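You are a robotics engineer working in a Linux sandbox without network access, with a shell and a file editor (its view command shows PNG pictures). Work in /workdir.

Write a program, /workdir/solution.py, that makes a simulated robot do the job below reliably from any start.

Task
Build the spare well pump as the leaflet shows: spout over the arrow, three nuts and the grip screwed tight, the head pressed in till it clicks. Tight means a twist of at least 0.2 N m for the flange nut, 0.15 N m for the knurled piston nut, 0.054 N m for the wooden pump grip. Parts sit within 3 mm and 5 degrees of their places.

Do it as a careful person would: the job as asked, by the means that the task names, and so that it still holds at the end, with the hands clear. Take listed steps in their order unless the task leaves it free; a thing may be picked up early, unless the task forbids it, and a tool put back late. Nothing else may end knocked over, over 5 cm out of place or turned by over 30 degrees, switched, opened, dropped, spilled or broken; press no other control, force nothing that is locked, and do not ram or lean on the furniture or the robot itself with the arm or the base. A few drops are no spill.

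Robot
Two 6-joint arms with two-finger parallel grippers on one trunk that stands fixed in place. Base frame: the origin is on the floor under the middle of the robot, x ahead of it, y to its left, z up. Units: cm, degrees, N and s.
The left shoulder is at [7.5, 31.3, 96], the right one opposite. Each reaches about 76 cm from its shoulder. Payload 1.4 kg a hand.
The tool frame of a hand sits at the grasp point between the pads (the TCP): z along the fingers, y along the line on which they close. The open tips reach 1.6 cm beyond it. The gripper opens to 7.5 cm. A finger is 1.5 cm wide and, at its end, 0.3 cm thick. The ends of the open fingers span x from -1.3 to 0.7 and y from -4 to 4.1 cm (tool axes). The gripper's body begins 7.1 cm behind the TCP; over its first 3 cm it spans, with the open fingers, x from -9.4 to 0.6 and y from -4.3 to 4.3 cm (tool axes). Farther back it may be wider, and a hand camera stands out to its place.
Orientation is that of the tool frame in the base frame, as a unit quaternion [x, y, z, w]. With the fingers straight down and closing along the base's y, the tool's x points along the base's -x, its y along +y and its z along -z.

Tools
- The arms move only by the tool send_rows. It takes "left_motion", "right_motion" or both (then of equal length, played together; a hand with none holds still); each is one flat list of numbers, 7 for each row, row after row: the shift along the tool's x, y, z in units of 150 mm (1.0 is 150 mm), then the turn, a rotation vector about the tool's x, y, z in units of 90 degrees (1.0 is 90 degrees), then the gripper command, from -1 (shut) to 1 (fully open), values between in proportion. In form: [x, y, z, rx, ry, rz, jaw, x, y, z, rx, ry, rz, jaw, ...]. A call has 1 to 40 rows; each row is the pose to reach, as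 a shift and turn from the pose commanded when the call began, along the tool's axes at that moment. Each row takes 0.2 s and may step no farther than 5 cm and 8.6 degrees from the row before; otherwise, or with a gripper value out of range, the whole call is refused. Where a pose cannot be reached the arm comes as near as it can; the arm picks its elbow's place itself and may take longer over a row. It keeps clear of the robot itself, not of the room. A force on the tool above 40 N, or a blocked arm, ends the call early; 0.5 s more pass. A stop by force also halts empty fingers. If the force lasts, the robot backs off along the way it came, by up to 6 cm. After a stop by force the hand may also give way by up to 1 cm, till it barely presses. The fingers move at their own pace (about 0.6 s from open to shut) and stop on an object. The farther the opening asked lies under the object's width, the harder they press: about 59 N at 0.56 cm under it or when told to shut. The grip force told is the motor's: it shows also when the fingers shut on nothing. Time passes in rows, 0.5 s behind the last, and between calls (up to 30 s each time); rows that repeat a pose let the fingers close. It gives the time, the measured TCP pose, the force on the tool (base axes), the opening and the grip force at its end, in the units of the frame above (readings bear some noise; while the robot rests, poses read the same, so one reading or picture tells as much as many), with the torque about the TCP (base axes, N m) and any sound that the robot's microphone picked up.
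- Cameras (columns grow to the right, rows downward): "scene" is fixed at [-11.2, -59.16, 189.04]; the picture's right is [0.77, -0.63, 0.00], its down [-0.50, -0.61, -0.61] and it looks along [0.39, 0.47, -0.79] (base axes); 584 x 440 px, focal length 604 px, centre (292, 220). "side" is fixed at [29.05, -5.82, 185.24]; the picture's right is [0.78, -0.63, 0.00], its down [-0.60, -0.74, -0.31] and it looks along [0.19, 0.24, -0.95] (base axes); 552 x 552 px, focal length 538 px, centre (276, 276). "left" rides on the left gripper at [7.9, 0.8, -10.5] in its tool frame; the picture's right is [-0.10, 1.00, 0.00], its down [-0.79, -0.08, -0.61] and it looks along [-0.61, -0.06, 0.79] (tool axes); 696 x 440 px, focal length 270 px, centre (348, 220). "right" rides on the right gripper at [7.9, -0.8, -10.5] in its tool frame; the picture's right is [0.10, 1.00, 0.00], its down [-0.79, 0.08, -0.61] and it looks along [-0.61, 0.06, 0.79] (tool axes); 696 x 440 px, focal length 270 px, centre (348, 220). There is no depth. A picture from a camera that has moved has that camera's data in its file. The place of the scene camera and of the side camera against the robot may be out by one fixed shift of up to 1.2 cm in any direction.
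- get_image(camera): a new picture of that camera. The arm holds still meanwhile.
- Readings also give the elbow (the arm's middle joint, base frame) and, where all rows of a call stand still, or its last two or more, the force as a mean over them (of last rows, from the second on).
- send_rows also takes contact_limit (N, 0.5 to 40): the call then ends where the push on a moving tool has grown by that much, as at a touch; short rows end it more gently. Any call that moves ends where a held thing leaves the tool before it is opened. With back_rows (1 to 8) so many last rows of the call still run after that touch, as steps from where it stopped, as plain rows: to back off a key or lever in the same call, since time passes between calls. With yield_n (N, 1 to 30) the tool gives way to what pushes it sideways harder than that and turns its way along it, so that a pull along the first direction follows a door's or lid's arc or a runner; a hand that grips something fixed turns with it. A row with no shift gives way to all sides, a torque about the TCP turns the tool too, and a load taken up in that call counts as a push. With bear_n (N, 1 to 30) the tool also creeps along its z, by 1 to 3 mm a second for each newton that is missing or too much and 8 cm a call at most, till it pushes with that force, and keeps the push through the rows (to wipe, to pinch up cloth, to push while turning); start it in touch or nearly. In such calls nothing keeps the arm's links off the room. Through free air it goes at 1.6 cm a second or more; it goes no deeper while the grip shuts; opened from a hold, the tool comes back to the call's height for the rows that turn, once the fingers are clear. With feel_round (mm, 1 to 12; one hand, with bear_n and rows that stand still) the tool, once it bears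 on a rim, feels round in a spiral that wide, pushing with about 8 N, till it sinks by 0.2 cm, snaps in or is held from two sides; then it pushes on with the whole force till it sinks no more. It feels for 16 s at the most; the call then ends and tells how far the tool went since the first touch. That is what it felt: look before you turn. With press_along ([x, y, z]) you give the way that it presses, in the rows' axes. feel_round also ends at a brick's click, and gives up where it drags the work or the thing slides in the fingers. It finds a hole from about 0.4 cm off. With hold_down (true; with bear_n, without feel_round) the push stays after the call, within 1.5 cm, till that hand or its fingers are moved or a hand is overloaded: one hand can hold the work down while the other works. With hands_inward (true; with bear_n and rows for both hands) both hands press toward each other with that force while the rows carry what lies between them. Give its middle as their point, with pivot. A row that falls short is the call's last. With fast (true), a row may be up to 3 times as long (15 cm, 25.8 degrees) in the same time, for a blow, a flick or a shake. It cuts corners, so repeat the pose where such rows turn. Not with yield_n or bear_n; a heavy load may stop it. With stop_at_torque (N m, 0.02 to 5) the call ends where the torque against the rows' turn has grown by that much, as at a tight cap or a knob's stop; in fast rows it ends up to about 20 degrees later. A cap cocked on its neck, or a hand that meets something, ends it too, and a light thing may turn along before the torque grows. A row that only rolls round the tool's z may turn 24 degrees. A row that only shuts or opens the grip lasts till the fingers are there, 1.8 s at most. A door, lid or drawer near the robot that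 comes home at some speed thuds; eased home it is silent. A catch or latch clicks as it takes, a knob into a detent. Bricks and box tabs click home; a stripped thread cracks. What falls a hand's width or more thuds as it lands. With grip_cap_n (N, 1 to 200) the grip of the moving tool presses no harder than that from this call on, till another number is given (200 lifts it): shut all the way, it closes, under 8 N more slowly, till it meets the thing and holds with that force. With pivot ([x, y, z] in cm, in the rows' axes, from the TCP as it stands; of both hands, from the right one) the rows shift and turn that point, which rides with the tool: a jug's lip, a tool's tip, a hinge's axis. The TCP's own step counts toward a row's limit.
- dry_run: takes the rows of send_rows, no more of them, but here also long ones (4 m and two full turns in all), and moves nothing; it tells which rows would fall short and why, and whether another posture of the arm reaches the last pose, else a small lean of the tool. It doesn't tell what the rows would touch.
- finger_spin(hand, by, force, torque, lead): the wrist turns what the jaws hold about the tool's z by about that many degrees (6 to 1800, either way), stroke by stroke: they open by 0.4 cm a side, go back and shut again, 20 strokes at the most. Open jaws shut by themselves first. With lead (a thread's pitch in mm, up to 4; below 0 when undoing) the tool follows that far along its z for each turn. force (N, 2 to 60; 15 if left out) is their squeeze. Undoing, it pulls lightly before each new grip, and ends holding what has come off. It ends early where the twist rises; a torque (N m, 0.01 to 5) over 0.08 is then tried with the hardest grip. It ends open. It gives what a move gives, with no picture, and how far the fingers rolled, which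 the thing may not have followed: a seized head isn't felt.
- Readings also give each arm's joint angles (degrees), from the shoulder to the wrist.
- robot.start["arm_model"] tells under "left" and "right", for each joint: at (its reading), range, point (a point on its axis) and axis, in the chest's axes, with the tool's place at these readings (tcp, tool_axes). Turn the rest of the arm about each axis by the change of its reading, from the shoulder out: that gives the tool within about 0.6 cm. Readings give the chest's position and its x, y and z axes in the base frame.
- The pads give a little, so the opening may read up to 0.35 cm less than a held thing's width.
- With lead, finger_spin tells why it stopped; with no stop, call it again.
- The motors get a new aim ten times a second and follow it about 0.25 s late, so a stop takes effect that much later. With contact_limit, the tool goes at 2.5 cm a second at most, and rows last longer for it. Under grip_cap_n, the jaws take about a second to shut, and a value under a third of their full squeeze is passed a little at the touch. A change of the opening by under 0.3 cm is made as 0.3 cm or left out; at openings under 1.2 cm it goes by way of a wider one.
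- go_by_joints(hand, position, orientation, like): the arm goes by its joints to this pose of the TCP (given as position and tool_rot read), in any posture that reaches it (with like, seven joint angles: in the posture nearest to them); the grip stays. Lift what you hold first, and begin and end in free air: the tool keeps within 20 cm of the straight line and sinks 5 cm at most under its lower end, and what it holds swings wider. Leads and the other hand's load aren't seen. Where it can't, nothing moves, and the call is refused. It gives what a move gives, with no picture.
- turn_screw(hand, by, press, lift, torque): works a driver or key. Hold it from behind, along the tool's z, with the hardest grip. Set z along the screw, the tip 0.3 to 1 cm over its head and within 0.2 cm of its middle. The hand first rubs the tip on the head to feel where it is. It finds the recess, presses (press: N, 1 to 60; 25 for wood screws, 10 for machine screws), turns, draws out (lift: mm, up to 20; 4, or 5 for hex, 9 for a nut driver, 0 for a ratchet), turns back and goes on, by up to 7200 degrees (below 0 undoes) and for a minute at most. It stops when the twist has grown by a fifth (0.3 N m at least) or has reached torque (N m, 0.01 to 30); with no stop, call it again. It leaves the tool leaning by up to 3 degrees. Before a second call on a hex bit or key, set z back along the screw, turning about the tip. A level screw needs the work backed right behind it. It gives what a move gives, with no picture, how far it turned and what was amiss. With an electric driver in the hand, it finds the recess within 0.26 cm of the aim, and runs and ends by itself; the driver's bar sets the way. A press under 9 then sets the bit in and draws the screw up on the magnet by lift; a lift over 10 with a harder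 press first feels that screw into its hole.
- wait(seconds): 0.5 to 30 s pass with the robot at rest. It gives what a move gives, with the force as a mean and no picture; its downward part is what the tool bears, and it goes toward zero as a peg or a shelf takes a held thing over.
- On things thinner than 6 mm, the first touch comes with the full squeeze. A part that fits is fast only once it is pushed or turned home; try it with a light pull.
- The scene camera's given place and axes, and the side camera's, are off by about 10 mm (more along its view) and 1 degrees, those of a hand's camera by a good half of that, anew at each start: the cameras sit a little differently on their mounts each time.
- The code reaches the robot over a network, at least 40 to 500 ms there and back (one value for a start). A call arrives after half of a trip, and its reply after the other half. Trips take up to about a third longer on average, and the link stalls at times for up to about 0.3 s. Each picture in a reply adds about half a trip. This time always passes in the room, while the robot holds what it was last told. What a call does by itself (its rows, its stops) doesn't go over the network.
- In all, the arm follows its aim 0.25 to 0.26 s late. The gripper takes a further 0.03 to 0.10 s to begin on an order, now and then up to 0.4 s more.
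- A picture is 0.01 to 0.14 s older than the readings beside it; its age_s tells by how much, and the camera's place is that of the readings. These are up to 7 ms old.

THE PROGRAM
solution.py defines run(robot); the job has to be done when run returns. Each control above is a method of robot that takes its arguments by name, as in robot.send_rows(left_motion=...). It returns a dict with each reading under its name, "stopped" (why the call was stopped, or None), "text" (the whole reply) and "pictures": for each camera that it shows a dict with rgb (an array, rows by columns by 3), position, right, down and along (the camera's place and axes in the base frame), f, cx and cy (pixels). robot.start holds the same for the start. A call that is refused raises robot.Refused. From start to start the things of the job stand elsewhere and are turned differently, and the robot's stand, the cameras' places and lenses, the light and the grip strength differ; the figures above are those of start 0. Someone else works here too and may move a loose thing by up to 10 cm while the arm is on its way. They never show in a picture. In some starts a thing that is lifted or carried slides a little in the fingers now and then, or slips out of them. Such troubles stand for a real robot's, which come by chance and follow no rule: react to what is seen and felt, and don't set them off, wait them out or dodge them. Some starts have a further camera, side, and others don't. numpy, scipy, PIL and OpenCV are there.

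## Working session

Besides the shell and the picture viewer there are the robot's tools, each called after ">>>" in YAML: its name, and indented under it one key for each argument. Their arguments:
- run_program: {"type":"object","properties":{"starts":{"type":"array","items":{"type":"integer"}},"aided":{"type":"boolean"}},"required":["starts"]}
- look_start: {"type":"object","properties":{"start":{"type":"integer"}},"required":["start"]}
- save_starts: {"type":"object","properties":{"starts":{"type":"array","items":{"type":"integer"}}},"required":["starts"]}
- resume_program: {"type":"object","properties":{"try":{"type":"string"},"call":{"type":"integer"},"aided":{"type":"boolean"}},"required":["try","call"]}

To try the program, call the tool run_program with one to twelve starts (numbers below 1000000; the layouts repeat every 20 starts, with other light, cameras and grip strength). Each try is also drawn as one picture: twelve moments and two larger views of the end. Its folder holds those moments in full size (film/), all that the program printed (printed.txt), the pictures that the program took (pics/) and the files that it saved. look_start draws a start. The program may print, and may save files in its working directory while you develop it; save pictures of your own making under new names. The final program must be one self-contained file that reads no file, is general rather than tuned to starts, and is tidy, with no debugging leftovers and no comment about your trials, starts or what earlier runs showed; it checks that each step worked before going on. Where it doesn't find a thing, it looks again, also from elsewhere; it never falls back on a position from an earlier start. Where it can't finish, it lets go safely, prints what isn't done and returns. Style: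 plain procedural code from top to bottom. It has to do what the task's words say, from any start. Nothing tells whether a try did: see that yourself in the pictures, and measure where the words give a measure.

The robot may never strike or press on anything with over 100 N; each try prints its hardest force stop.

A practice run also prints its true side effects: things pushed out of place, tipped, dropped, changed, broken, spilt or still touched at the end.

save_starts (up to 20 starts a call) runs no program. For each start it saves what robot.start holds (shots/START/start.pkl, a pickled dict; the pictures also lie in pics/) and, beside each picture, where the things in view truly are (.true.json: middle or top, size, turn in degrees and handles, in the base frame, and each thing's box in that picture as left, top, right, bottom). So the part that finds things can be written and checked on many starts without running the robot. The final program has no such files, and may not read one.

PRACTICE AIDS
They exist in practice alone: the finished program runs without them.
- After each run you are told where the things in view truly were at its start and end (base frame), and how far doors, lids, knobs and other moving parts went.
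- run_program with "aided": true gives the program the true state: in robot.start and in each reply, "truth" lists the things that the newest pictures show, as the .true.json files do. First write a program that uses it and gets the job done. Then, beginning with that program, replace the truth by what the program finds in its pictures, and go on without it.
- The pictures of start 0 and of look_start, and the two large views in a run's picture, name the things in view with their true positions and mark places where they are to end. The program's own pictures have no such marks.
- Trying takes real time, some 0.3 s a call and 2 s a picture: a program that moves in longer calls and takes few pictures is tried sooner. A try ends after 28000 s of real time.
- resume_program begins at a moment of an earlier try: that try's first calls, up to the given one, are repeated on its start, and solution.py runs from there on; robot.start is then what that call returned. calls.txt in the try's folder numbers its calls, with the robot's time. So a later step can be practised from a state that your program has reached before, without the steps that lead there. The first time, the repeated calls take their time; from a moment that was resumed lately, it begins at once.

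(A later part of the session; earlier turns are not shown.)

```bash
cd /workdir && cat src/a_geometry.py src/b_shapes.py src/c_arm.py src/d_estimate.py
```

```text
"""Builds the spare well pump with two arms and their hand cameras.

Lengths are in cm and angles in degrees; poses are 4 x 4 matrices in the base frame.
One Kalman filter holds the errors of both arms and the poses of all parts, and every
picture corrects it by fitting the edges of the parts' shapes.
"""
from collections import Counter
from functools import partial
from itertools import product
from types import SimpleNamespace

import cv2
import numpy as np
from scipy.spatial.transform import Rotation

X, Y, Z = np.eye(3)
TABLE_TOP, BOARD_TOP = 72.0, 73.2
HANDS = ('left', 'right')
SIDE = {'left': 1.0, 'right': -1.0}
OTHER = {'left': 'right', 'right': 'left'}
world = SimpleNamespace()


class Trouble(Exception):
    """A step did not work."""


# ---------------------------------------------------------------- geometry

def unit(v):
    v = np.asarray(v, float)
    return v / np.maximum(norm(v)[..., None], 1e-12)


def norm(v):
    return np.linalg.norm(v, axis=-1)


def wrap(angle):
    return (angle + 180) % 360 - 180


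def bearing(v):
    return np.degrees(np.arctan2(v[..., 1], v[..., 0]))


def between(a, b):
    return np.degrees(np.arccos(np.clip(unit(a) @ unit(b), -1, 1)))


def shift(x=0.0, y=0.0, z=0.0):
    T = np.eye(4)
    T[:3, 3] = x, y, z
    return T


def turn(axis, degrees, about=(0.0, 0.0, 0.0)):
    T = np.eye(4)
    T[:3, :3] = cv2.Rodrigues(np.radians(degrees) * np.asarray(axis, float))[0]
    T[:3, 3] = about - T[:3, :3] @ about
    return T


def pose(step):
    """The pose for a shift and a rotation vector."""
    return shift(*step[:3]) @ turn(step[3:], 1.0)


def step_of(T):
    return np.r_[T[:3, 3], Rotation.from_matrix(T[:3, :3]).as_rotvec(degrees=True)]


def inverse(T):
    return np.linalg.inv(T)


def apply(T, points):
    return np.asarray(points, float) @ T[:3, :3].T + T[:3, 3]


def glide(start, end, step=3.0, angle=7.0):
    """Evenly spaced poses on the straight way from start to end."""
    whole = step_of(inverse(start) @ end)
    count = int(np.ceil(max(norm(whole[:3]) / step, norm(whole[3:]) / angle, 1)))
    return [start @ pose(whole * i / count) for i in range(1, count + 1)]


def twists(T):
    """Maps a small step in the frame T to a twist about the base frame's origin."""
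    A = np.zeros((6, 6))
    A[:3, :3] = T[:3, :3]
    A[3:, 3:] = np.radians(T[:3, :3])
    A[:3, 3:] = np.cross(T[:3, 3], A[3:, 3:].T).T
    return A


def circle(radius, z, x=0.0, y=0.0, corners=36):
    a = np.arange(corners) * 2 * np.pi / corners
    return np.c_[x + radius * np.cos(a), y + radius * np.sin(a), np.full(corners, float(z))]


def level(points, z):
    return np.c_[np.array(points, float), np.full(len(points), float(z))]


def rectangle(x0, x1, y0, y1):
    return [(x1, y0), (x1, y1), (x0, y1), (x0, y0)]


def loft(low, high, colour, frame=np.eye(4), rims=(True, True)):
    """A convex solid between two outlines, with the edges that a camera can see on it."""
    low, high = apply(frame, low), apply(frame, high)
    after = np.roll(np.arange(len(low)), -1)
    sides = unit(np.cross(low[after] + high[after] - low - high, high + high[after] - low - low[after]))
    up = np.tile(frame[:3, 2], (len(low), 1))
    corners = np.vstack([low, high])
    normals = np.vstack([sides, -up[:1], up[:1]])
    edges = [(low[after], high[after], sides, sides[after], (sides * sides[after]).sum(1) < 0.9)]
    edges += [(rim, rim[after], sides, face, np.ones(len(rim), bool))
              for rim, face, seen in ((low, -up, rims[0]), (high, up, rims[1])) if seen]
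    return SimpleNamespace(normals=normals, offsets=(normals @ corners.T).max(1), corners=corners, colour=colour,
                           middle=corners.mean(0), radius=norm(corners - corners.mean(0)).max(),
                           edges=[np.concatenate(column) for column in zip(*edges)])


def tube(radius, z0, z1, colour, x=0.0, y=0.0, **more):
    return loft(circle(radius, z0, x, y), circle(radius, z1, x, y), colour, **more)


def slab(outline, z0, z1, colour, **more):
    return loft(level(outline, z0), level(outline, z1), colour, **more)


def mark(outline, facing=1.0):
    """The rim of a hole or of a painted sign on a level face."""
    face = np.tile(Z * facing, (len(outline), 1))
    return SimpleNamespace(normals=None, colour=-1,
                           edges=[outline, np.roll(outline, -1, 0), face, face, np.ones(len(outline), bool)])


def shape(pieces, spacing):
    """Joins solids and marks, and sets points along all their edges."""
    columns = []
    for piece in pieces:
        a, b, face1, face2, sharp = piece.edges
        count = np.ceil(norm(b - a) / spacing - 0.013).astype(int).clip(1)
        i = np.repeat(np.arange(len(a)), count)
        t = (np.arange(len(i)) - np.repeat(np.cumsum(count) - count, count) + 0.5) / count[i]
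        columns.append((a[i] + (b - a)[i] * t[:, None], (b - a)[i] / count[i, None], face1[i], face2[i], sharp[i],
                        np.full(len(i), piece.colour)))
    at, along, face1, face2, sharp, colour = map(np.concatenate, zip(*columns))
    return SimpleNamespace(at=at, along=along, face1=face1, face2=face2, sharp=sharp, colour=colour,
                           solids=[piece for piece in pieces if piece.normals is not None])


def hidden(eye, points, bodies, colours=None):
    """Tells for each point whether one of the (shape, pose) bodies, or one of its colour, is between it and the eye."""
    result = np.zeros(len(points), bool)
    for body, T in bodies:
        back = inverse(T)
        start = apply(back, eye)
        ways = apply(back, points) - start
        rays = unit(ways)
        for solid in body.solids:
            middle = solid.middle - start
            asked = ~result if colours is None else ~result & (colours == solid.colour)
            near = np.nonzero(asked & (middle @ middle - (rays @ middle) ** 2 < solid.radius ** 2))[0]
            if len(near):
                slope = ways[near] @ solid.normals.T
                t = (solid.offsets - 0.03 - solid.normals @ start) / np.where(np.abs(slope) < 1e-9, 1e-9, slope)
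                result[near] = np.where(slope < 0, t, 0).max(1) < np.where(slope >= 0, t, 1).min(1).clip(max=1)
    return result


def distance(points, bodies, limit=3.0):
    """How far each point is from the nearest body, up to a limit; below zero inside of one."""
    result = np.full(len(points), limit)
    for body, T in bodies:
        for solid in body.solids:
            away = points - apply(T, solid.middle)
            near = np.nonzero(np.einsum('ij,ij->i', away, away) < (solid.radius + limit) ** 2)[0]
            if len(near):
                local = (points[near] - T[:3, 3]) @ T[:3, :3]
                result[near] = np.minimum(result[near], (local @ solid.normals.T - solid.offsets).max(1))
    return result

# ---------------------------------------------------------------- the shapes of the parts and of the hand

# The rod's grey is either dark or bright like steel, which also stands for all other colours.
WOOD, DARK, BLUE, BRASS, LEATHER, HANDLE, TABLE, GREY, STEEL = range(9)
STUD_Y, STUD_TOP, FLANGE_TOP, GASKET_WIDTH, BARREL_HEIGHT, ROD_TOP = 6.6, 6.4, 3.5, 6.16, 12.45, 16.5
ALONG_X, ALONG_Y = turn(Y, 90), turn(X, -90)
OPEN = 7.5


def flange_outline():
    a = np.linspace(-1.32, 1.32, 11)
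    end = np.c_[-1.28 * np.sin(a), STUD_Y + 1.28 * np.cos(a)]
    return np.vstack([(3.08, 0), end, (-3.08, 0), -end])


def gasket_shape(squash):
    """The rubber gasket, narrowed to some share of its width as it is between the fingers."""
    scale = (squash, 1, 1)
    holes = [circle(1.9, 0.3)] + [circle(0.54, 0.3, y=y, corners=16) for y in (STUD_Y, -STUD_Y)]
    return shape([slab(flange_outline() * scale[:2], 0, 0.3, DARK)] + [mark(hole * scale) for hole in holes], 0.3)


SHAPES = {
    'board': shape([slab(rectangle(-15.9, 15.9, -41.9, 41.9), -1.2, 0, WOOD, rims=(False, True))], 1.0),
    'foot': shape([slab(rectangle(-6.12, 6.12, -9.95, 9.95), 0, 1.42, DARK),
                   slab(flange_outline(), 1.42, FLANGE_TOP, DARK),
                   tube(0.36, FLANGE_TOP, STUD_TOP - 0.05, STEEL, y=STUD_Y),
                   tube(0.36, FLANGE_TOP, STUD_TOP - 0.05, STEEL, y=-STUD_Y),
                   tube(0.92, -7.5, -2.5, DARK, x=-2.5, frame=ALONG_X, rims=(True, False)),
                   mark(circle(1.05, FLANGE_TOP)), mark(level([(3.43, 1.28), (3.43, -1.28), (5.5, 0)], 1.42))], 0.3),
    'gasket': gasket_shape(1.0),
    'barrel': shape([slab(flange_outline(), 0, 0.74, BLUE), tube(2.78, 0.74, BARREL_HEIGHT, BLUE),
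                     tube(0.92, 2.3, 6.2, BLUE, x=-9.55, frame=ALONG_X, rims=(False, False)),
                     tube(0.92, 7.18, 9.4, BLUE, x=7.13, rims=(True, False)),
                     mark(circle(2.22, BARREL_HEIGHT)), mark(circle(0.51, 0.74, y=STUD_Y, corners=16)),
                     mark(circle(0.51, 0.74, y=-STUD_Y, corners=16))], 0.3),
    'poppet': shape([tube(0.87, 0, 1.54, BRASS, rims=(True, False)), tube(1.52, 1.54, 1.94, BRASS),
                     tube(0.63, 1.94, 3.23, BRASS)], 0.2),
    'nut': shape([tube(0.79, 0, 0.5, DARK, rims=(True, False)), tube(1.31, 0.5, 1.57, DARK),
                  mark(circle(0.4, 1.57, corners=16))], 0.2),
    'piston': shape([tube(2.03, 0, 1.39, BRASS), tube(0.39, 1.39, ROD_TOP - 0.05, GREY)], 0.3),
    'seal': shape([tube(2.12, 0, 1.35, LEATHER)], 0.2),
    'knurl': shape([tube(1.19, 0, 2.58, BRASS), mark(circle(0.39, 2.58, corners=16)),
                    mark(circle(0.39, 0, corners=16), -1)], 0.2),
    'head': shape([tube(2.1, 0, 0.78, BLUE, rims=(True, False)), tube(2.88, 0.78, 1.5, BLUE),
                   tube(1.03, 1.5, 2.73, BRASS), mark(circle(0.43, 2.73, corners=16))], 0.2),
    'grip': shape([tube(0.86, 0, 1.8, STEEL, rims=(True, False)),
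                   tube(1.08, -4.43, 4.43, HANDLE, y=-2.77, frame=ALONG_Y)], 0.2),
}
SHAPES['nut1'] = SHAPES['nut2'] = SHAPES['nut']
DISC = shape([tube(2.03, 0, 1.39, BRASS)], 0.3)
FAR_STUD = {key: shape([tube(1.3, 0, STUD_TOP, STEEL, y=y)], 5.0) for key, y in (('stud1', STUD_Y), ('stud2', -STUD_Y))}
LARGE_PARTS = ('foot', 'barrel', 'gasket', 'head', 'grip')
SMALL_PARTS = ('piston', 'poppet', 'knurl', 'seal', 'nut1', 'nut2')
PARTS = ('foot', 'gasket', 'barrel', 'poppet', 'nut1', 'nut2', 'piston', 'seal', 'knurl', 'head', 'grip')

# Cuts through a finger: z, x of its back and of its front, y of its inner and of its outer face.
FINGER_CUTS = ((-6.1, -7.5, 0.92, 0.15, 2.3), (-4.66, -5.57, 0.91, 0.15, 2.0), (-2.98, -3.92, 0.92, 0.06, 1.29),
               (-1.32, -2.76, 0.89, 0.02, 0.61), (1.24, -0.56, 0.87, -0.04, 0.16), (1.6, -0.26, 0.69, 0.0, 0.16))


def finger_shape(side, cuts):
    outlines = [level(rectangle(back, front, *sorted((side * inner, side * outer))), z)
                for z, back, front, inner, outer in cuts]
    return shape([loft(low, high, DARK, rims=(False, high is outlines[-1]))
                  for low, high in zip(outlines, outlines[1:])], 0.25)


FINGERS = {side: finger_shape(side, FINGER_CUTS) for side in (1, -1)}
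CARRIAGE = shape([slab(rectangle(-9.4, 0.9, -3.6, 3.6), -10, -5.9, DARK)], 5.0)


def hand_bodies(T, gap):
    """The two fingers and their carriages."""
    return [(body, T @ shift(y=side * (gap / 2 + out))) for side in (1, -1)
            for body, out in ((FINGERS[side], 0), (CARRIAGE, -0.6))]


# ---------------------------------------------------------------- the arm

LINKS = (((0, 0, 0), 2, 0), ((2, 0, 0), 1, 0), ((0, 0, 26.4), 1, -90), ((24.5, 0, 6), 1, -90),
         ((0, 0, -7.4), 0, 0), ((0, 0, 0), 2, 0))
WRIST = np.array([-4.4, 0, -16.63])
WRIST_TO_TOOL = shift(*WRIST) @ turn(Y, 180)
MASSES = (0.0, 1.4, 1.0, 0.45, 0.4, 0.8)
LENS = {hand: shift(7.9, 0.8 * s, -10.5) @ turn(Z, 90 + 5.61 * s) @ turn(X, -37.75) for hand, s in SIDE.items()}


def shoulder(hand):
    return np.array([6.0, 30 * SIDE[hand], 96.0])


def chain(hand, angles):
    """The tool's pose, each joint's twist per degree, and the torque that gravity puts on each joint."""
    T, points, axes = shift(*shoulder(hand)), [], []
    for (offset, axis, zero), angle in zip(LINKS, angles):
        T = T @ shift(*offset) @ turn(np.eye(3)[axis], angle + zero)
        points.append(T[:3, 3])
        axes.append(T[:3, axis])
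    T, points, axes = T @ WRIST_TO_TOOL, np.array(points), np.array(axes)
    centres = np.vstack([(points[:5] + points[1:]) / 2, apply(T, (-4, 0, -9))])
    moments = np.cross(centres[None] - points[:, None], -0.0981 * Z) * np.triu(np.ones((6, 1)) * MASSES)[..., None]
    return T, np.radians(np.c_[np.cross(points, axes), axes].T), (moments.sum(1) * axes).sum(1)


def joints(hand, T):
    """Joint angles for one tool pose or many, and by how many degrees they stay inside their ranges."""
    R = T[..., :3, :3]
    wrist = T[..., :3, 3] + R @ WRIST - shoulder(hand)
    base = np.arctan2(wrist[..., 1], wrist[..., 0])
    c, s = np.cos(base)[..., None], np.sin(base)[..., None]
    out, across, up = c * R[..., 0, :] + s * R[..., 1, :], c * R[..., 1, :] - s * R[..., 0, :], R[..., 2, :]
    tilt = np.arctan2(out[..., 2], up[..., 2]) % (2 * np.pi)
    swing = np.arcsin(across[..., 2].clip(-1, 1))
    c, s = -np.cos(tilt), -np.sin(tilt)
    roll = np.arctan2(-np.cos(swing) * across[..., 0] - np.sin(swing) * (s * out[..., 0] + c * up[..., 0]),
                      s * up[..., 0] - c * out[..., 0])
    r = np.hypot(wrist[..., 0], wrist[..., 1]) - 2 - 7.4 * np.sin(tilt)
    h = wrist[..., 2] - 7.4 * np.cos(tilt)
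    span = np.hypot(r, h)
    bend = np.arccos(((span ** 2 - 26.4 ** 2 - 25.224 ** 2) / (2 * 26.4 * 25.224)).clip(-1, 1))
    lift = np.arctan2(r, h) - np.arctan2(25.224 * np.sin(bend), 26.4 + 25.224 * np.cos(bend))
    elbow = bend + np.radians(13.76)
    q = np.degrees(np.stack([base, lift, elbow, tilt - lift - elbow, swing, roll], -1))
    room = np.min(np.array([110, 88, 160, 88, 88, 118]) - np.abs(q), -1)
    return q, np.minimum(room, 5 * (51.3 - span))


def forearm(hand, T):
    """For many tool poses, points along the forearm and the wrist."""
    base, lift, elbow, wrist = np.radians(joints(hand, T)[0].T[:4])
    out = np.c_[np.cos(base), np.sin(base), 0 * base]
    bend = shoulder(hand) + out * (2 + 26.4 * np.sin(lift))[:, None] + Z * 26.4 * np.cos(lift)[:, None]
    centre = T[:, :3, 3] + T[:, :3, :3] @ WRIST
    tilt = (lift + elbow + wrist)[:, None]
    joint = centre - 7.4 * (out * np.sin(tilt) + Z * np.cos(tilt))
    return np.stack([joint + share * (bend - joint) for share in (0, 0.25, 0.5, 0.75, 1)], 1)


def aim(point, heading, pitch):
    """A tool pose with level jaws; its fingers lean from straight down by pitch, toward heading."""
    return shift(*point) @ turn(Z, heading) @ turn(Y, 180 - pitch)


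# ---------------------------------------------------------------- the filter

FRAMES = ('left lens', 'right lens', 'board') + PARTS
# An arm's unknowns: joint offsets, play that changes as it moves, bending per N m, and the shift of its base.
ARM_GUESS = np.r_[np.zeros(12), 0, 0.04, 0.08, 0.25, 0.3, 0, np.zeros(3)]
PLAY = np.array([0.04, 0.04, 0.06, 0.12, 0.12, 0.2])
ARM_DOUBT = np.r_[0.5, 0.5, 0.5, 3, 3, 3, PLAY, 0.001, 0.03, 0.04, 0.15, 0.15, 0.15, 1, 1, 1]
SLOTS = {hand: slice(21 * i, 21 * i + 21) for i, hand in enumerate(HANDS)}
SLOTS.update({name: slice(42 + 6 * i, 48 + 6 * i) for i, name in enumerate(FRAMES)})
UNKNOWNS = 42 + 6 * len(FRAMES)


def start_filter(start):
    world.doubt = np.diag(np.r_[ARM_DOUBT, ARM_DOUBT, np.ones(UNKNOWNS - 42)] ** 2)
    world.errors = {hand: ARM_GUESS.copy() for hand in HANDS}
    world.frames, world.read, world.gap, world.wood, world.covered = {}, {}, {}, {}, set()
    for hand in HANDS:
        world.read[hand], world.gap[hand] = read_pose(start, hand), start[hand + '_finger_gap']
        set_frame(hand + ' lens', hand, LENS[hand], (0.45, 0.45, 0.9, 0.5, 0.5, 0.5))


def read_pose(reply, hand):
    T = shift(*reply[hand + '_position'])
    T[:3, :3] = Rotation.from_quat(reply[hand + '_tool_rot']).as_matrix()
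    return T


def note_pose(hand, read):
    """Takes in a hand's new reading; the farther it went, the less is known of the play in its joints."""
    moved = step_of(inverse(world.read[hand]) @ read)
    keep = np.exp(-(norm(moved[:3]) + norm(moved[3:]) / 3) / 25)
    play = np.arange(6, 12) + SLOTS[hand].start
    world.errors[hand][6:12] *= keep
    world.doubt[play] *= keep
    world.doubt[:, play] *= keep
    world.doubt[play, play] += (1 - keep ** 2) * PLAY ** 2
    world.read[hand] = read


def true_tool(hand, read, errors):
    q = joints(hand, read)[0]
    ideal, _, torque = chain(hand, q)
    T, axes, _ = chain(hand, q + errors[:6] + errors[6:12] + errors[12:18] * torque)
    return shift(*errors[18:]) @ T @ inverse(ideal) @ read, np.c_[axes, axes, axes * torque, np.eye(6, 3)]


def reading_for(hand, T):
    """The pose that the arm has to read so that its tool truly is at T."""
    errors = world.errors[hand]
    T = shift(*-errors[18:]) @ T
    q = joints(hand, T)[0]
    ideal, _, torque = chain(hand, q)
    return chain(hand, q - errors[:6] - errors[6:12] - errors[12:18] * torque)[0] @ inverse(ideal) @ T


def locate(name, change=np.zeros(UNKNOWNS), known=None):
    """A frame's pose after a change of the unknowns, and its twist per unit of each unknown."""
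    known = {} if known is None else known
    if name not in known:
        if name is None:
            T, J = np.eye(4), np.zeros((6, UNKNOWNS))
        elif name in HANDS:
            J = np.zeros((6, UNKNOWNS))
            T, J[:, SLOTS[name]] = true_tool(name, world.read[name], world.errors[name] + change[SLOTS[name]])
        else:
            T, J = locate(world.frames[name].parent, change, known)
            T, J = T @ world.frames[name].T @ pose(change[SLOTS[name]]), J.copy()
            J[:, SLOTS[name]] = twists(T)
        known[name] = T, J
    return known[name]


def where(name):
    return locate(name)[0]


def set_frame(name, parent, T, doubt):
    world.frames[name] = SimpleNamespace(parent=parent, T=T)
    world.doubt[SLOTS[name]] = 0
    world.doubt[:, SLOTS[name]] = 0
    loosen(name, doubt)


def loosen(name, doubt, axes=None, company=()):
    """Allows that a thing has moved a little along and about its own axes, or the given ones, alone or in company."""
    spread, ways = np.zeros((UNKNOWNS, 6)), twists(where(name) if axes is None else axes) * doubt
    for mover in (name, *company):
        spread[SLOTS[mover]] = np.linalg.solve(twists(where(mover)), ways)
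    world.doubt += spread @ spread.T


def things_may_slide(amount):
    """Allows that the foot has slid on the board, and the board with its load on the table."""
    if 'foot' in world.frames:
        doubt = np.array((0.1, 0.1, 0, 0, 0, 0.7)) * amount
        loosen('foot', doubt)
        loosen('board', doubt * (1, 1, 0, 0, 0, 0.2), None,
               [name for name in PARTS if name in world.frames and world.frames[name].parent is None])


def attach(name, parent):
    """Lets a thing ride with another parent from now on."""
    (T, J), (P, K) = locate(name), locate(parent)
    F = np.eye(UNKNOWNS)
    F[SLOTS[name]] = np.linalg.solve(twists(T), J - K)
    world.doubt = F @ world.doubt @ F.T
    world.frames[name] = SimpleNamespace(parent=parent, T=inverse(P) @ T)


def commit(change, information):
    world.doubt = np.linalg.solve(np.eye(UNKNOWNS) + world.doubt @ information, world.doubt)
    world.doubt = (world.doubt + world.doubt.T) / 2
    for hand in HANDS:
        world.errors[hand] += change[SLOTS[hand]]
    for name, frame in world.frames.items():
        frame.T = frame.T @ pose(change[SLOTS[name]])


def learn(rows, misses, doubts):
    """Takes in measurements other than pictures: rows of a Jacobian, each with its miss and its doubt."""
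    rows = np.array(rows) / np.array(doubts)[:, None]
    information = rows.T @ rows
    pull = rows.T @ (np.array(misses) / doubts)
    commit(np.linalg.solve(np.eye(UNKNOWNS) + world.doubt @ information, world.doubt @ pull), information)


def point_rows(name, point, other):
    """How a point that rides with one frame moves against another frame, per unit of each unknown."""
    return np.c_[np.eye(3), np.cross(point, np.eye(3)).T * -1] @ (locate(name)[1] - locate(other)[1])
```

```bash
cd /workdir && cat src/e_vision.py src/f_find.py
```

```text
# ---------------------------------------------------------------- fitting shapes to pictures

def new_view(hand, picture):
    rgb = cv2.GaussianBlur(np.asarray(picture['rgb'], np.float32) / 255, (0, 0), 0.6)
    return SimpleNamespace(hand=hand, rgb=rgb, tone=np.sqrt(rgb), f=picture['f'], T=where(hand + ' lens'),
                           centre=np.array([picture['cx'], picture['cy']]) - 0.5, colours=None,
                           read=dict(world.read), gap=dict(world.gap), hands=both_hands({}), tool=where(hand))


def project(view, points):
    seen = (np.asarray(points, float) - view.T[:3, 3]) @ view.T[:3, :3]
    return seen[..., :2] / np.maximum(seen[..., 2:], 0.5) * view.f + view.centre, seen[..., 2]


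def in_picture(view, points):
    pixels, depth = project(view, points)
    return (depth > 2) & (pixels > 3).all(-1) & (pixels < 2 * view.centre - 3).all(-1)


def sample(image, pixels):
    columns = np.rint(pixels[..., 0]).astype(int).clip(0, image.shape[1] - 1)
    return np.rint(pixels[..., 1]).astype(int).clip(0, image.shape[0] - 1), columns


def trace(view, body, T, index):
    """Edge points of a shape in the picture, with their outward normals."""
    points = apply(T, body.at[index])
    pixels, depth = project(view, points)
    along = project(view, points + body.along[index] @ T[:3, :3].T)[0] - pixels
    normals = unit(np.c_[-along[:, 1], along[:, 0]])
    outward = project(view, points + 0.01 * (body.face1 + body.face2)[index] @ T[:3, :3].T)[0] - pixels
    normals *= np.where((normals * outward).sum(1) < 0, -1, 1)[:, None]
    slope = np.c_[normals, -(normals * (pixels - view.centre)).sum(1) / view.f] @ view.T[:3, :3].T
    slope *= (view.f / depth)[:, None]
    return SimpleNamespace(points=points, pixels=pixels, depth=depth, normals=normals, length=norm(along),
                           rows=np.c_[slope, np.cross(points, slope)], colour=body.colour[index])


def facing_edges(view, body, T):
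    """The edge points that face the camera, and which of them lie on a solid's outline."""
    toward = apply(inverse(T), view.T[:3, 3]) - body.at
    first, second = (toward * body.face1).sum(1) > 0, (toward * body.face2).sum(1) > 0
    index = np.nonzero((first != second) | (first & body.sharp))[0]
    index = index[in_picture(view, apply(T, body.at[index]))]
    return index, (first != second)[index]


def visible_edges(view, targets, bodies):
    """For each (shape, pose) target, its edge points that nothing hides or crowds, and which of them stand out."""
    found = [facing_edges(view, body, T) for body, T in targets]
    edges = [trace(view, body, T, index) for (body, T), (index, _) in zip(targets, found)]
    points = np.vstack([e.points for e in edges])
    aside = np.vstack([unit(e.rows[:, :3]) * (1.5 * e.depth / view.f)[:, None] for e in edges])
    eye = view.T[:3, 3]
    blocked = hidden(eye, points, bodies)
    for side in (1, -1):
        free = np.nonzero(~blocked)[0]
        blocked[free] = hidden(eye, points[free] + side * aside[free] + 0.8 * unit(eye - points[free]), bodies)
    beyond = eye + 4 * (points + 1.4 * aside - eye)
    merged = hidden(eye, beyond, bodies, np.concatenate([e.colour for e in edges]))
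    cuts = np.cumsum([len(index) for index, _ in found])[:-1]
    return [(index[~b], (outline & ~m)[~b])
            for (index, outline), b, m in zip(found, np.split(blocked, cuts), np.split(merged, cuts))]


def find_edges(view, edge, outline, spread):
    """How far outward the likeliest edge lies from each point, in pixels, and how clear it is."""
    reach = int(2.2 * spread + 5)
    steps = np.arange(-reach, reach + 1.0)
    line = edge.pixels[:, None] + steps[:, None] * edge.normals[:, None]
    aside = 1.2 * edge.normals[:, None, ::-1] * (-1, 1)
    tones = sum(cv2.remap(view.tone, (line + k * aside).astype(np.float32), None, cv2.INTER_LINEAR,
                          borderMode=cv2.BORDER_REPLICATE) for k in (-1, 0, 1)) / 3
    rise = norm(tones[:, 2:] - tones[:, :-2])
    before, here, after = rise[:, 1:-3], rise[:, 2:-2], rise[:, 3:-1]
    clear = (here / 0.08).clip(0, 1) ** 2 * ((here >= after) & (here > before))
    if view.colours is not None:
        rows, columns = sample(view.tone, line)
        own = view.colours[rows, columns, edge.colour[:, None]]
        beyond = np.where(edge.colour[:, None] == WOOD, view.colours[rows, columns, TABLE], 1 - own)
        fits = np.maximum(own[:, :-6], own[:, 1:-5]) * np.maximum(beyond[:, 6:], beyond[:, 5:-1])
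        floor = 0.3 if spread < 2.5 else 0.03
        clear = clear * np.where((outline & (edge.colour != STEEL))[:, None], floor + (1 - floor) * fits, floor)
    best = (np.sqrt(here * clear) * np.exp(-0.5 * (steps[3:-3] / (1.5 * spread)) ** 2)).argmax(1)
    i = np.arange(len(best))
    a, b, c = before[i, best], here[i, best], after[i, best]
    return steps[3:-3][best] + (0.5 * (a - c) / np.minimum(a - 2 * b + c, -1e-6)).clip(-0.5, 0.5), clear[i, best]


def scene_bodies(known, change=np.zeros(UNKNOWNS)):
    bodies = [(SHAPES[name], locate(name, change, known)[0]) for name in world.frames if name in SHAPES]
    return bodies + both_hands(known, change)


def both_hands(known, change=np.zeros(UNKNOWNS)):
    return [body for hand in HANDS for body in hand_bodies(locate(hand, change, known)[0], world.gap[hand])]


def fit(view, names):
    """Fits the named things and the camera's own fingers to a picture, without changing the filter yet."""
    targets = [(name, SHAPES[name], np.eye(4)) for name in names]
    targets += [(view.hand, FINGERS[side], shift(y=side * world.gap[view.hand] / 2)) for side in (1, -1)]
    change, spreads, traces = np.zeros(UNKNOWNS), {}, {}
    for attempt in range(30):
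        known = {}
        view.T, lens_rows = locate(view.hand + ' lens', change, known)
        placed = [(body, locate(name, change, known)[0] @ offset) for name, body, offset in targets]
        if attempt % 3 == 0:
            visible = visible_edges(view, placed, scene_bodies(known, change))
        information, pull = np.zeros((UNKNOWNS, UNKNOWNS)), np.zeros(UNKNOWNS)
        for i, ((name, _, _), (body, T), (index, outline)) in enumerate(zip(targets, placed, visible)):
            if name in HANDS:
                index = index[outline & (body.at[index, 2] > -4.6)]
                outline = np.ones(len(index), bool)
            if len(index) < 8:
                continue
            edge, J = trace(view, body, T, index), known[name][1] - lens_rows
            if i not in spreads:
                spreads[i] = min(40, 1.5 * np.sqrt(np.mean((edge.rows @ J @ world.doubt @ J.T * edge.rows).sum(1))) + 1.5)
            misses, clear = find_edges(view, edge, outline, spreads[i])
            share = np.minimum(edge.length / 6, 1)
            weights = clear * share * min(1, 40 / share.sum()) / (1 + (misses / (0.8 * spreads[i])) ** 2) ** 2
            weights /= 0.3 ** 2 + (0.015 * view.f / edge.depth) ** 2 + (0.15 * (spreads[i] - 1)) ** 2
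            rows = edge.rows * weights[:, None]
            information += J.T @ (rows.T @ edge.rows) @ J
            pull += J.T @ (rows.T @ misses)
            traces[name] = edge, outline, misses, clear
        change = np.linalg.solve(np.eye(UNKNOWNS) + world.doubt @ information, world.doubt @ (pull + information @ change))
        if attempt >= 4 and attempt % 3 == 1 and max(spreads.values(), default=1) <= 1:
            break
        spreads = {i: max(1, 0.72 * spread) for i, spread in spreads.items()}
    return change, information, {name: judge(view, *traces[name]) for name in traces}


def judge(view, edge, outline, misses, clear):
    """How many pixels of a thing's edges should show, the share of them that is met, and of the right colour."""
    met = (np.abs(misses) < 1 + 0.04 * view.f / edge.depth) & (clear > 0.1)
    own = np.ones(len(met))
    if view.colours is not None:
        own = view.colours[sample(view.tone, edge.pixels - 2 * edge.normals) + (edge.colour,)]
    faint = ~met & ~outline & (own > 0.3)
    lengths, painted = edge.length * (1 - 0.85 * faint), outline & (edge.colour != STEEL)
    tint = np.average(own[painted], weights=edge.length[painted]) if painted.any() else 1.0
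    return SimpleNamespace(size=lengths.sum(), met=np.average(met, weights=lengths), tint=tint)


def poor(verdict):
    return verdict.size > 20 and verdict.met + min(verdict.tint, 0.45) < 0.95


def agreement(report):
    """The share of the things' edges that is met."""
    verdicts = [verdict for name, verdict in report.items() if name not in HANDS]
    return (20 + sum(v.met * min(v.size, 300) for v in verdicts)) / (20 + sum(min(v.size, 300) for v in verdicts))


def find_in_fingers(view, grasp, verdict):
    """Tries other ways in which a held part may have slid or swung between the pads, and keeps a clearly better one."""
    frame, doubt, down = world.frames[grasp.part], world.doubt.copy(), -where(view.hand)[2, :3] * (1, 0, 1)
    start, best = frame.T, (1.15 * verdict.size * (verdict.met - 0.3), frame.T, doubt)
    slacken(view.hand, 2)
    for slide, swing in product((0, 0.5, 1.1, -0.4), (0, -14, 14, -28, 28)):
        frame.T = shift(*slide * down) @ turn(Y, swing, grasp.pads) @ start
        change, _, report = fit(view, [grasp.part])
        verdict = report.get(grasp.part)
        if verdict and verdict.met > 0.8 and verdict.size * (verdict.met - 0.3) > best[0]:
            best = verdict.size * (verdict.met - 0.3), frame.T @ pose(change[SLOTS[grasp.part]]), world.doubt
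    frame.T, world.doubt = best[1:]


def digest(view):
    """Corrects the filter by a picture, leaving out what isn't where it should be; tells how each thing fits."""
    names = [name for name in world.frames if name in SHAPES and name not in world.covered]
    change, information, report = fit(view, names)
    grasp = world.grasp.get(view.hand)
    if grasp and grasp.part in report and report[grasp.part].met < 0.8:
        find_in_fingers(view, grasp, report[grasp.part])
        change, information, report = fit(view, names)
    if agreement(report) < 0.8:
        doubt = world.doubt.copy()
        play = np.arange(6, 12) + SLOTS[view.hand].start
        world.doubt[play, play] += (3 * PLAY) ** 2
        things_may_slide(4)
        wider = fit(view, names)
        if agreement(wider[2]) > agreement(report) + 0.08:
            change, information, report = wider
        else:
            world.doubt = doubt
    misfits = {name: report[name] for name in names if name in report and poor(report[name])}
    if misfits:
        change, information, report = fit(view, [name for name in names if name not in misfits])
    commit(change, information)
    view.T, view.hands = where(view.hand + ' lens'), both_hands({})
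    return {**report, **misfits}


def digest_again(views):
    """Goes through earlier pictures once more, for things that have been found in them since."""
    now, reports = (dict(world.read), world.gap), []
    for view in views:
        for hand in HANDS:
            note_pose(hand, view.read[hand])
        world.gap = view.gap
        reports.append(digest(view))
    for hand in HANDS:
        note_pose(hand, now[0][hand])
    world.gap = now[1]
    return reports


# ---------------------------------------------------------------- finding things by their colours

# Against the board's colour, in logarithms: mean and spread of red/green, blue/green and green; correlation; weight.
PALETTE = ((WOOD, 0.00, 0.00, -0.05, 0.029, 0.038, 0.30, -0.26, 4.0),
           (TABLE, 0.12, -0.06, -0.49, 0.038, 0.054, 0.30, -0.48, 3.0),
           (DARK, -0.02, 0.08, -1.30, 0.053, 0.096, 0.45, -0.63, 0.14),
           (DARK, -0.12, 0.23, -1.00, 0.037, 0.039, 0.48, -0.29, 0.85),
           (BLUE, -0.24, 0.46, -0.92, 0.106, 0.114, 0.45, -0.85, 0.12),
           (BLUE, -0.54, 0.68, -0.85, 0.160, 0.090, 0.45, -0.85, 0.84),
           (BRASS, 0.22, -0.88, -0.79, 0.084, 0.431, 0.40, -0.77, 0.49),
           (BRASS, 0.13, -0.70, -0.49, 0.049, 0.182, 0.40, -0.57, 0.35),
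           (BRASS, -0.02, -0.27, 0.09, 0.071, 0.277, 0.30, -0.69, 0.12),
           (LEATHER, 0.31, -0.17, -1.12, 0.101, 0.109, 0.42, -0.61, 1.0),
           (HANDLE, 0.26, -0.23, -0.73, 0.060, 0.111, 0.35, -0.71, 1.0),
           (STEEL, -0.09, 0.18, 0.10, 0.040, 0.050, 0.20, -0.40, 1.0))
# For each part: its main colour, a point deep inside that colour, and the radius of its base.
MARKS = {'foot': (DARK, (4, 7, 1.4), 6.0), 'gasket': (DARK, (0, 3.8, 0.15), 4.0), 'barrel': (BLUE, (0, 0, 4), 3.0),
         'poppet': (BRASS, (0, 0, 1.7), 0.9), 'nut1': (DARK, (0, 0, 0.8), 0.8), 'nut2': (DARK, (0, 0, 0.8), 0.8),
         'piston': (BRASS, (0, 0, 0.7), 2.05), 'seal': (LEATHER, (0, 0, 0.7), 2.15), 'knurl': (BRASS, (0, 0, 1.3), 1.2),
         'head': (BLUE, (0, 0, 0.8), 2.1), 'grip': (HANDLE, (0, 0, 2.77), 1.0)}


def grid(xs, ys, z):
    return level(np.stack(np.meshgrid(xs, ys, indexing='ij'), -1).reshape(-1, 2), z)


def paint(view):
    """Gives each pixel its chances of being of each colour, with the board's wood as the reference."""
    if 'board' in world.frames:
        points, band = apply(where('board'), grid(np.arange(-14, 15), np.arange(-40, 41), 0)), (40, 90)
    else:
        points, band = grid(np.arange(32, 70), np.arange(-30, 45), BOARD_TOP), (60, 90)
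    points = points[in_picture(view, points)]
    points = points[~hidden(view.T[:3, 3], points, view.hands + obstacles())]
    logs = np.log(view.rgb + 0.02)
    logs = np.stack([logs[..., 0] - logs[..., 1], logs[..., 2] - logs[..., 1], logs[..., 1]], -1)
    if len(points) > 40:
        wood = logs[sample(logs, project(view, points)[0])]
        low, high = np.percentile(wood[:, 2], band)
        wood = np.median(wood[(wood[:, 2] >= low) & (wood[:, 2] <= high)], 0)
        if view.hand not in world.wood or norm((wood - world.wood[view.hand])[:2]) < 0.08:
            world.wood[view.hand] = wood
    logs -= world.wood.get(view.hand, np.float32((0.15, -0.3, -0.3)))
    view.colours = np.zeros(logs.shape[:2] + (9,), np.float32)
    view.colours[..., STEEL] = 0.02
    for colour, *mean, red, blue, green, link, weight in PALETTE:
        r, b, g = np.moveaxis((logs - np.float32(mean)) / np.float32((red, blue, green)), -1, 0)
        away = ((r * r - 2 * link * r * b + b * b) / (1 - link ** 2) + g * g).clip(max=60)
        view.colours[..., colour] += np.exp(-0.5 * away) * (weight / (15.75 * red * blue * green * (1 - link ** 2) ** 0.5))
    view.colours /= view.colours.sum(-1, keepdims=True)
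    view.colours[..., GREY] = view.colours[..., DARK] + view.colours[..., STEEL]


def uncovered(view, bodies):
    """A picture that is 0 where the bodies are and 1 elsewhere."""
    free = np.ones(view.rgb.shape[:2], np.uint8)
    for body, T in bodies:
        for solid in body.solids:
            pixels, depth = project(view, apply(T, solid.corners))
            if depth.max() > 2 and solid.colour not in (WOOD, STEEL):
                cv2.fillConvexPoly(free, cv2.convexHull(np.rint(pixels).astype(np.int32)), 0)
    free = cv2.erode(free, np.ones((3, 3)))
    free[[0, -1]] = free[:, [0, -1]] = 0
    return free.astype(np.float32)


def find_board(view):
    xs, ys = np.arange(15.0, 95), np.arange(-70.0, 85)
    pixels = sample(view.rgb, project(view, grid(xs, ys, BOARD_TOP))[0])
    plan = ((2 * view.colours[..., WOOD] - 1) * uncovered(view, view.hands))[pixels].reshape(len(xs), len(ys))
    best = (300, None)
    for angle in range(-24, 25, 4):
        cells = apply(turn(Z, -angle), grid(np.arange(-25, 26), np.arange(-46, 47), 0))
        pattern = ((np.abs(cells[:, 0]) < 16) & (np.abs(cells[:, 1]) < 42)).reshape(51, 93).astype(np.float32)
        _, score, _, (j, i) = cv2.minMaxLoc(cv2.matchTemplate(plan, pattern, cv2.TM_CCORR))
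        if score > best[0]:
            best = (score, shift(xs[i + 25], ys[j + 46], BOARD_TOP) @ turn(Z, angle))
    if best[1] is not None:
        set_frame('board', None, best[1], (3, 3, 0.01, 0.02, 0.02, 3))
    return best[1] is not None


def inside_board(points):
    """How far points lie inside the board's edge, seen from above."""
    local = apply(inverse(where('board')), points)
    return np.minimum(16 - np.abs(local[..., 0]), 42 - np.abs(local[..., 1]))


def ground(points):
    return np.where(inside_board(points) > 0, BOARD_TOP, TABLE_TOP) if 'board' in world.frames else BOARD_TOP


def rests(name):
    """The ways a part may lie on a level top: the turn of each, and the height of its origin over the top."""
    headings = 24 if name in ('foot', 'gasket', 'barrel', 'grip') else 1
    ways = [(turn(Z, 360 * i / headings), 0.8 if name == 'gasket' else 0.0) for i in range(headings)]
    if name == 'knurl':
        ways += [(turn(Z, heading) @ turn(Y, 90), 1.2) for heading in range(0, 180, 20)]
    if name == 'piston':
        ways += [(turn(Z, heading) @ turn(Y, 96), 2.05) for heading in range(0, 360, 6)]
    if name == 'seal':
        ways += [(turn(Z, heading) @ turn(Y, 28), 1.0) for heading in range(0, 360, 90)]
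    return ways


def match(body, T, moves, masked_views, slack):
    """For each move of a shape, how well its colours begin at its outline, give or take some slack."""
    total, count = np.zeros(len(moves)), np.full(len(moves), 4.0)
    for view, mask in masked_views:
        index, outline = facing_edges(view, body, T)
        index = index[outline & (body.colour[index] != STEEL)]
        edge, eye = trace(view, body, T, index[::len(index) // 70 + 1]), view.T[:3, 3]
        outward = unit(edge.rows[:, :3]) * (slack + 1.6 * edge.depth / view.f)[:, None]
        outer = ~hidden(eye, eye + 2 * (edge.points + outward - eye), [(body, T)])
        inside, outside = (sample(mask, project(view, (edge.points + side * outward)[outer] + moves[:, None])[0])
                           for side in (-1, 1))
        seen, colours = mask[inside] * mask[outside], (edge.colour[outer],)
        total += ((view.colours[inside + colours] - view.colours[outside + colours]) * seen).sum(1)
        count += seen.sum(1)
    return total / count


def find_lens(hand, views):
    """Finds roughly how a camera sits on its mount, from where its own fingers show."""
    axes = LENS[hand][:3, :3]
    moves = np.vstack([grid(*[np.arange(-1.8, 1.8, 0.12)] * 2, depth) for depth in np.arange(-2.4, 2.5, 0.4)])
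    scores = -0.01 * ((moves / (0.5, 0.5, 0.8)) ** 2).sum(1)
    for view in views:
        for side, finger in FINGERS.items():
            scores += match(finger, view.tool @ shift(y=side * view.gap[hand] / 2), moves @ (view.tool[:3, :3] @ axes).T,
                            [(view, uncovered(view, []))], 0.03)
    rows = (where(hand)[:3, :3] @ axes).T @ point_rows(hand, where(hand)[:3, 3], hand + ' lens')
    learn(rows, moves[scores.argmax()], (0.07, 0.07, 0.3))


def scan(name, views, masks):
    """Likely poses of a part on the board or the table, as (score, pose), by the match of its outline."""
    colour, core, base = MARKS[name]
    spacing = 0.8 if base >= 3 else 0.35
    spots = apply(where('board'), grid(np.arange(-22, 24, spacing), np.arange(-60, 60, spacing), 0))
    spots = spots[inside_board(spots) > (-2 if base >= 3 else -20)]
    found, heights = [], {}
    for way, lift in rests(name):
        heights.setdefault(round(lift + apply(way, core)[2], 1), []).append(way @ shift(*-np.array(core)))
    for height, ways in heights.items():
        spots[:, 2] = ground(spots) + height
        body = DISC if name == 'piston' and ways[0][2, 2] > 0.5 else SHAPES[name]
        pixels = [sample(view.rgb, project(view, spots)[0]) for view in views]
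        seen = np.array([mask[p] for mask, p in zip(masks, pixels)])
        votes = sum(view.colours[p + (colour,)] * s for view, p, s in zip(views, pixels, seen)) / (seen.sum(0) + 0.3)
        left = np.nonzero(votes > 0.4)[0]
        for _ in range(20):
            if not len(left):
                break
            near = norm(spots[left] - spots[left[votes[left].argmax()]]) < 3 + base
            group, left = left[near], left[~near]
            middle = spots[group].mean(0)
            order = np.argsort([norm(view.T[:3, 3] - middle) / (s[group].mean() + 0.01) for view, s in zip(views, seen)])
            best = [(views[i], masks[i]) for i in order[:3]]
            for way in ways if len(group) * spacing ** 2 > 0.15 * base ** 2 else ():
                scores = match(body, shift(*middle) @ way, spots[group] - middle, best, 0.5 * spacing - 0.1)
                found.append((scores.max(), shift(*spots[group[scores.argmax()]]) @ way, body, best))
    found.sort(key=lambda entry: -entry[0])
    moves, finer = spacing * grid(np.linspace(-1, 1, 7), np.linspace(-1, 1, 7), 0), []
    for _, T, body, best in found[:8]:
        for angle in np.arange(-6, 7, 1.5) if norm(apply(T, body.at - core)[:, :2] - T[:2, 3]).max() > 4 else (0,):
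            turned = turn(Z, angle, apply(T, core)) @ T
            scores = match(body, turned, moves, best, 0.08)
            finer.append((scores.max(), shift(*moves[scores.argmax()]) @ turned))
    return finer


def lay(name, T):
    """Enters a part that was found lying at about this pose."""
    core = apply(T, MARKS[name][1])
    set_frame(name, None, T, np.zeros(6))
    edgy = abs(inside_board(core)) < MARKS[name][2] and name not in ('foot', 'gasket', 'barrel')
    tilt = (12 if name == 'seal' else 3) if edgy else 0.2 if T[2, 2] > 0.99 else 3
    loosen(name, (0.4, 0.4, 0.5 if edgy else 0.3 if name == 'gasket' else 0.03, tilt, tilt, 6), shift(*core))


def search(names, views):
    """Finds those of the named parts that the views show, the clearest one first, and tells which they are."""
    away = names + [rider for name in names for rider in carried(name)]
    parts = [(SHAPES[name], where(name)) for name in world.frames if name in SHAPES and name not in away]
    masks = [uncovered(view, parts + view.hands) for view in views]
    entries = sorted(((score, name, T) for name in names for score, T in scan(name, views, masks)), key=lambda e: -e[0])
    found = {}
    for score, name, T in entries:
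        if score > 0.35 and name not in found and distance(apply(T, [MARKS[name][1]]), found.values())[0] > 0.5:
            lay(name, T)
            found[name] = SHAPES[name], T
    return list(found)
```

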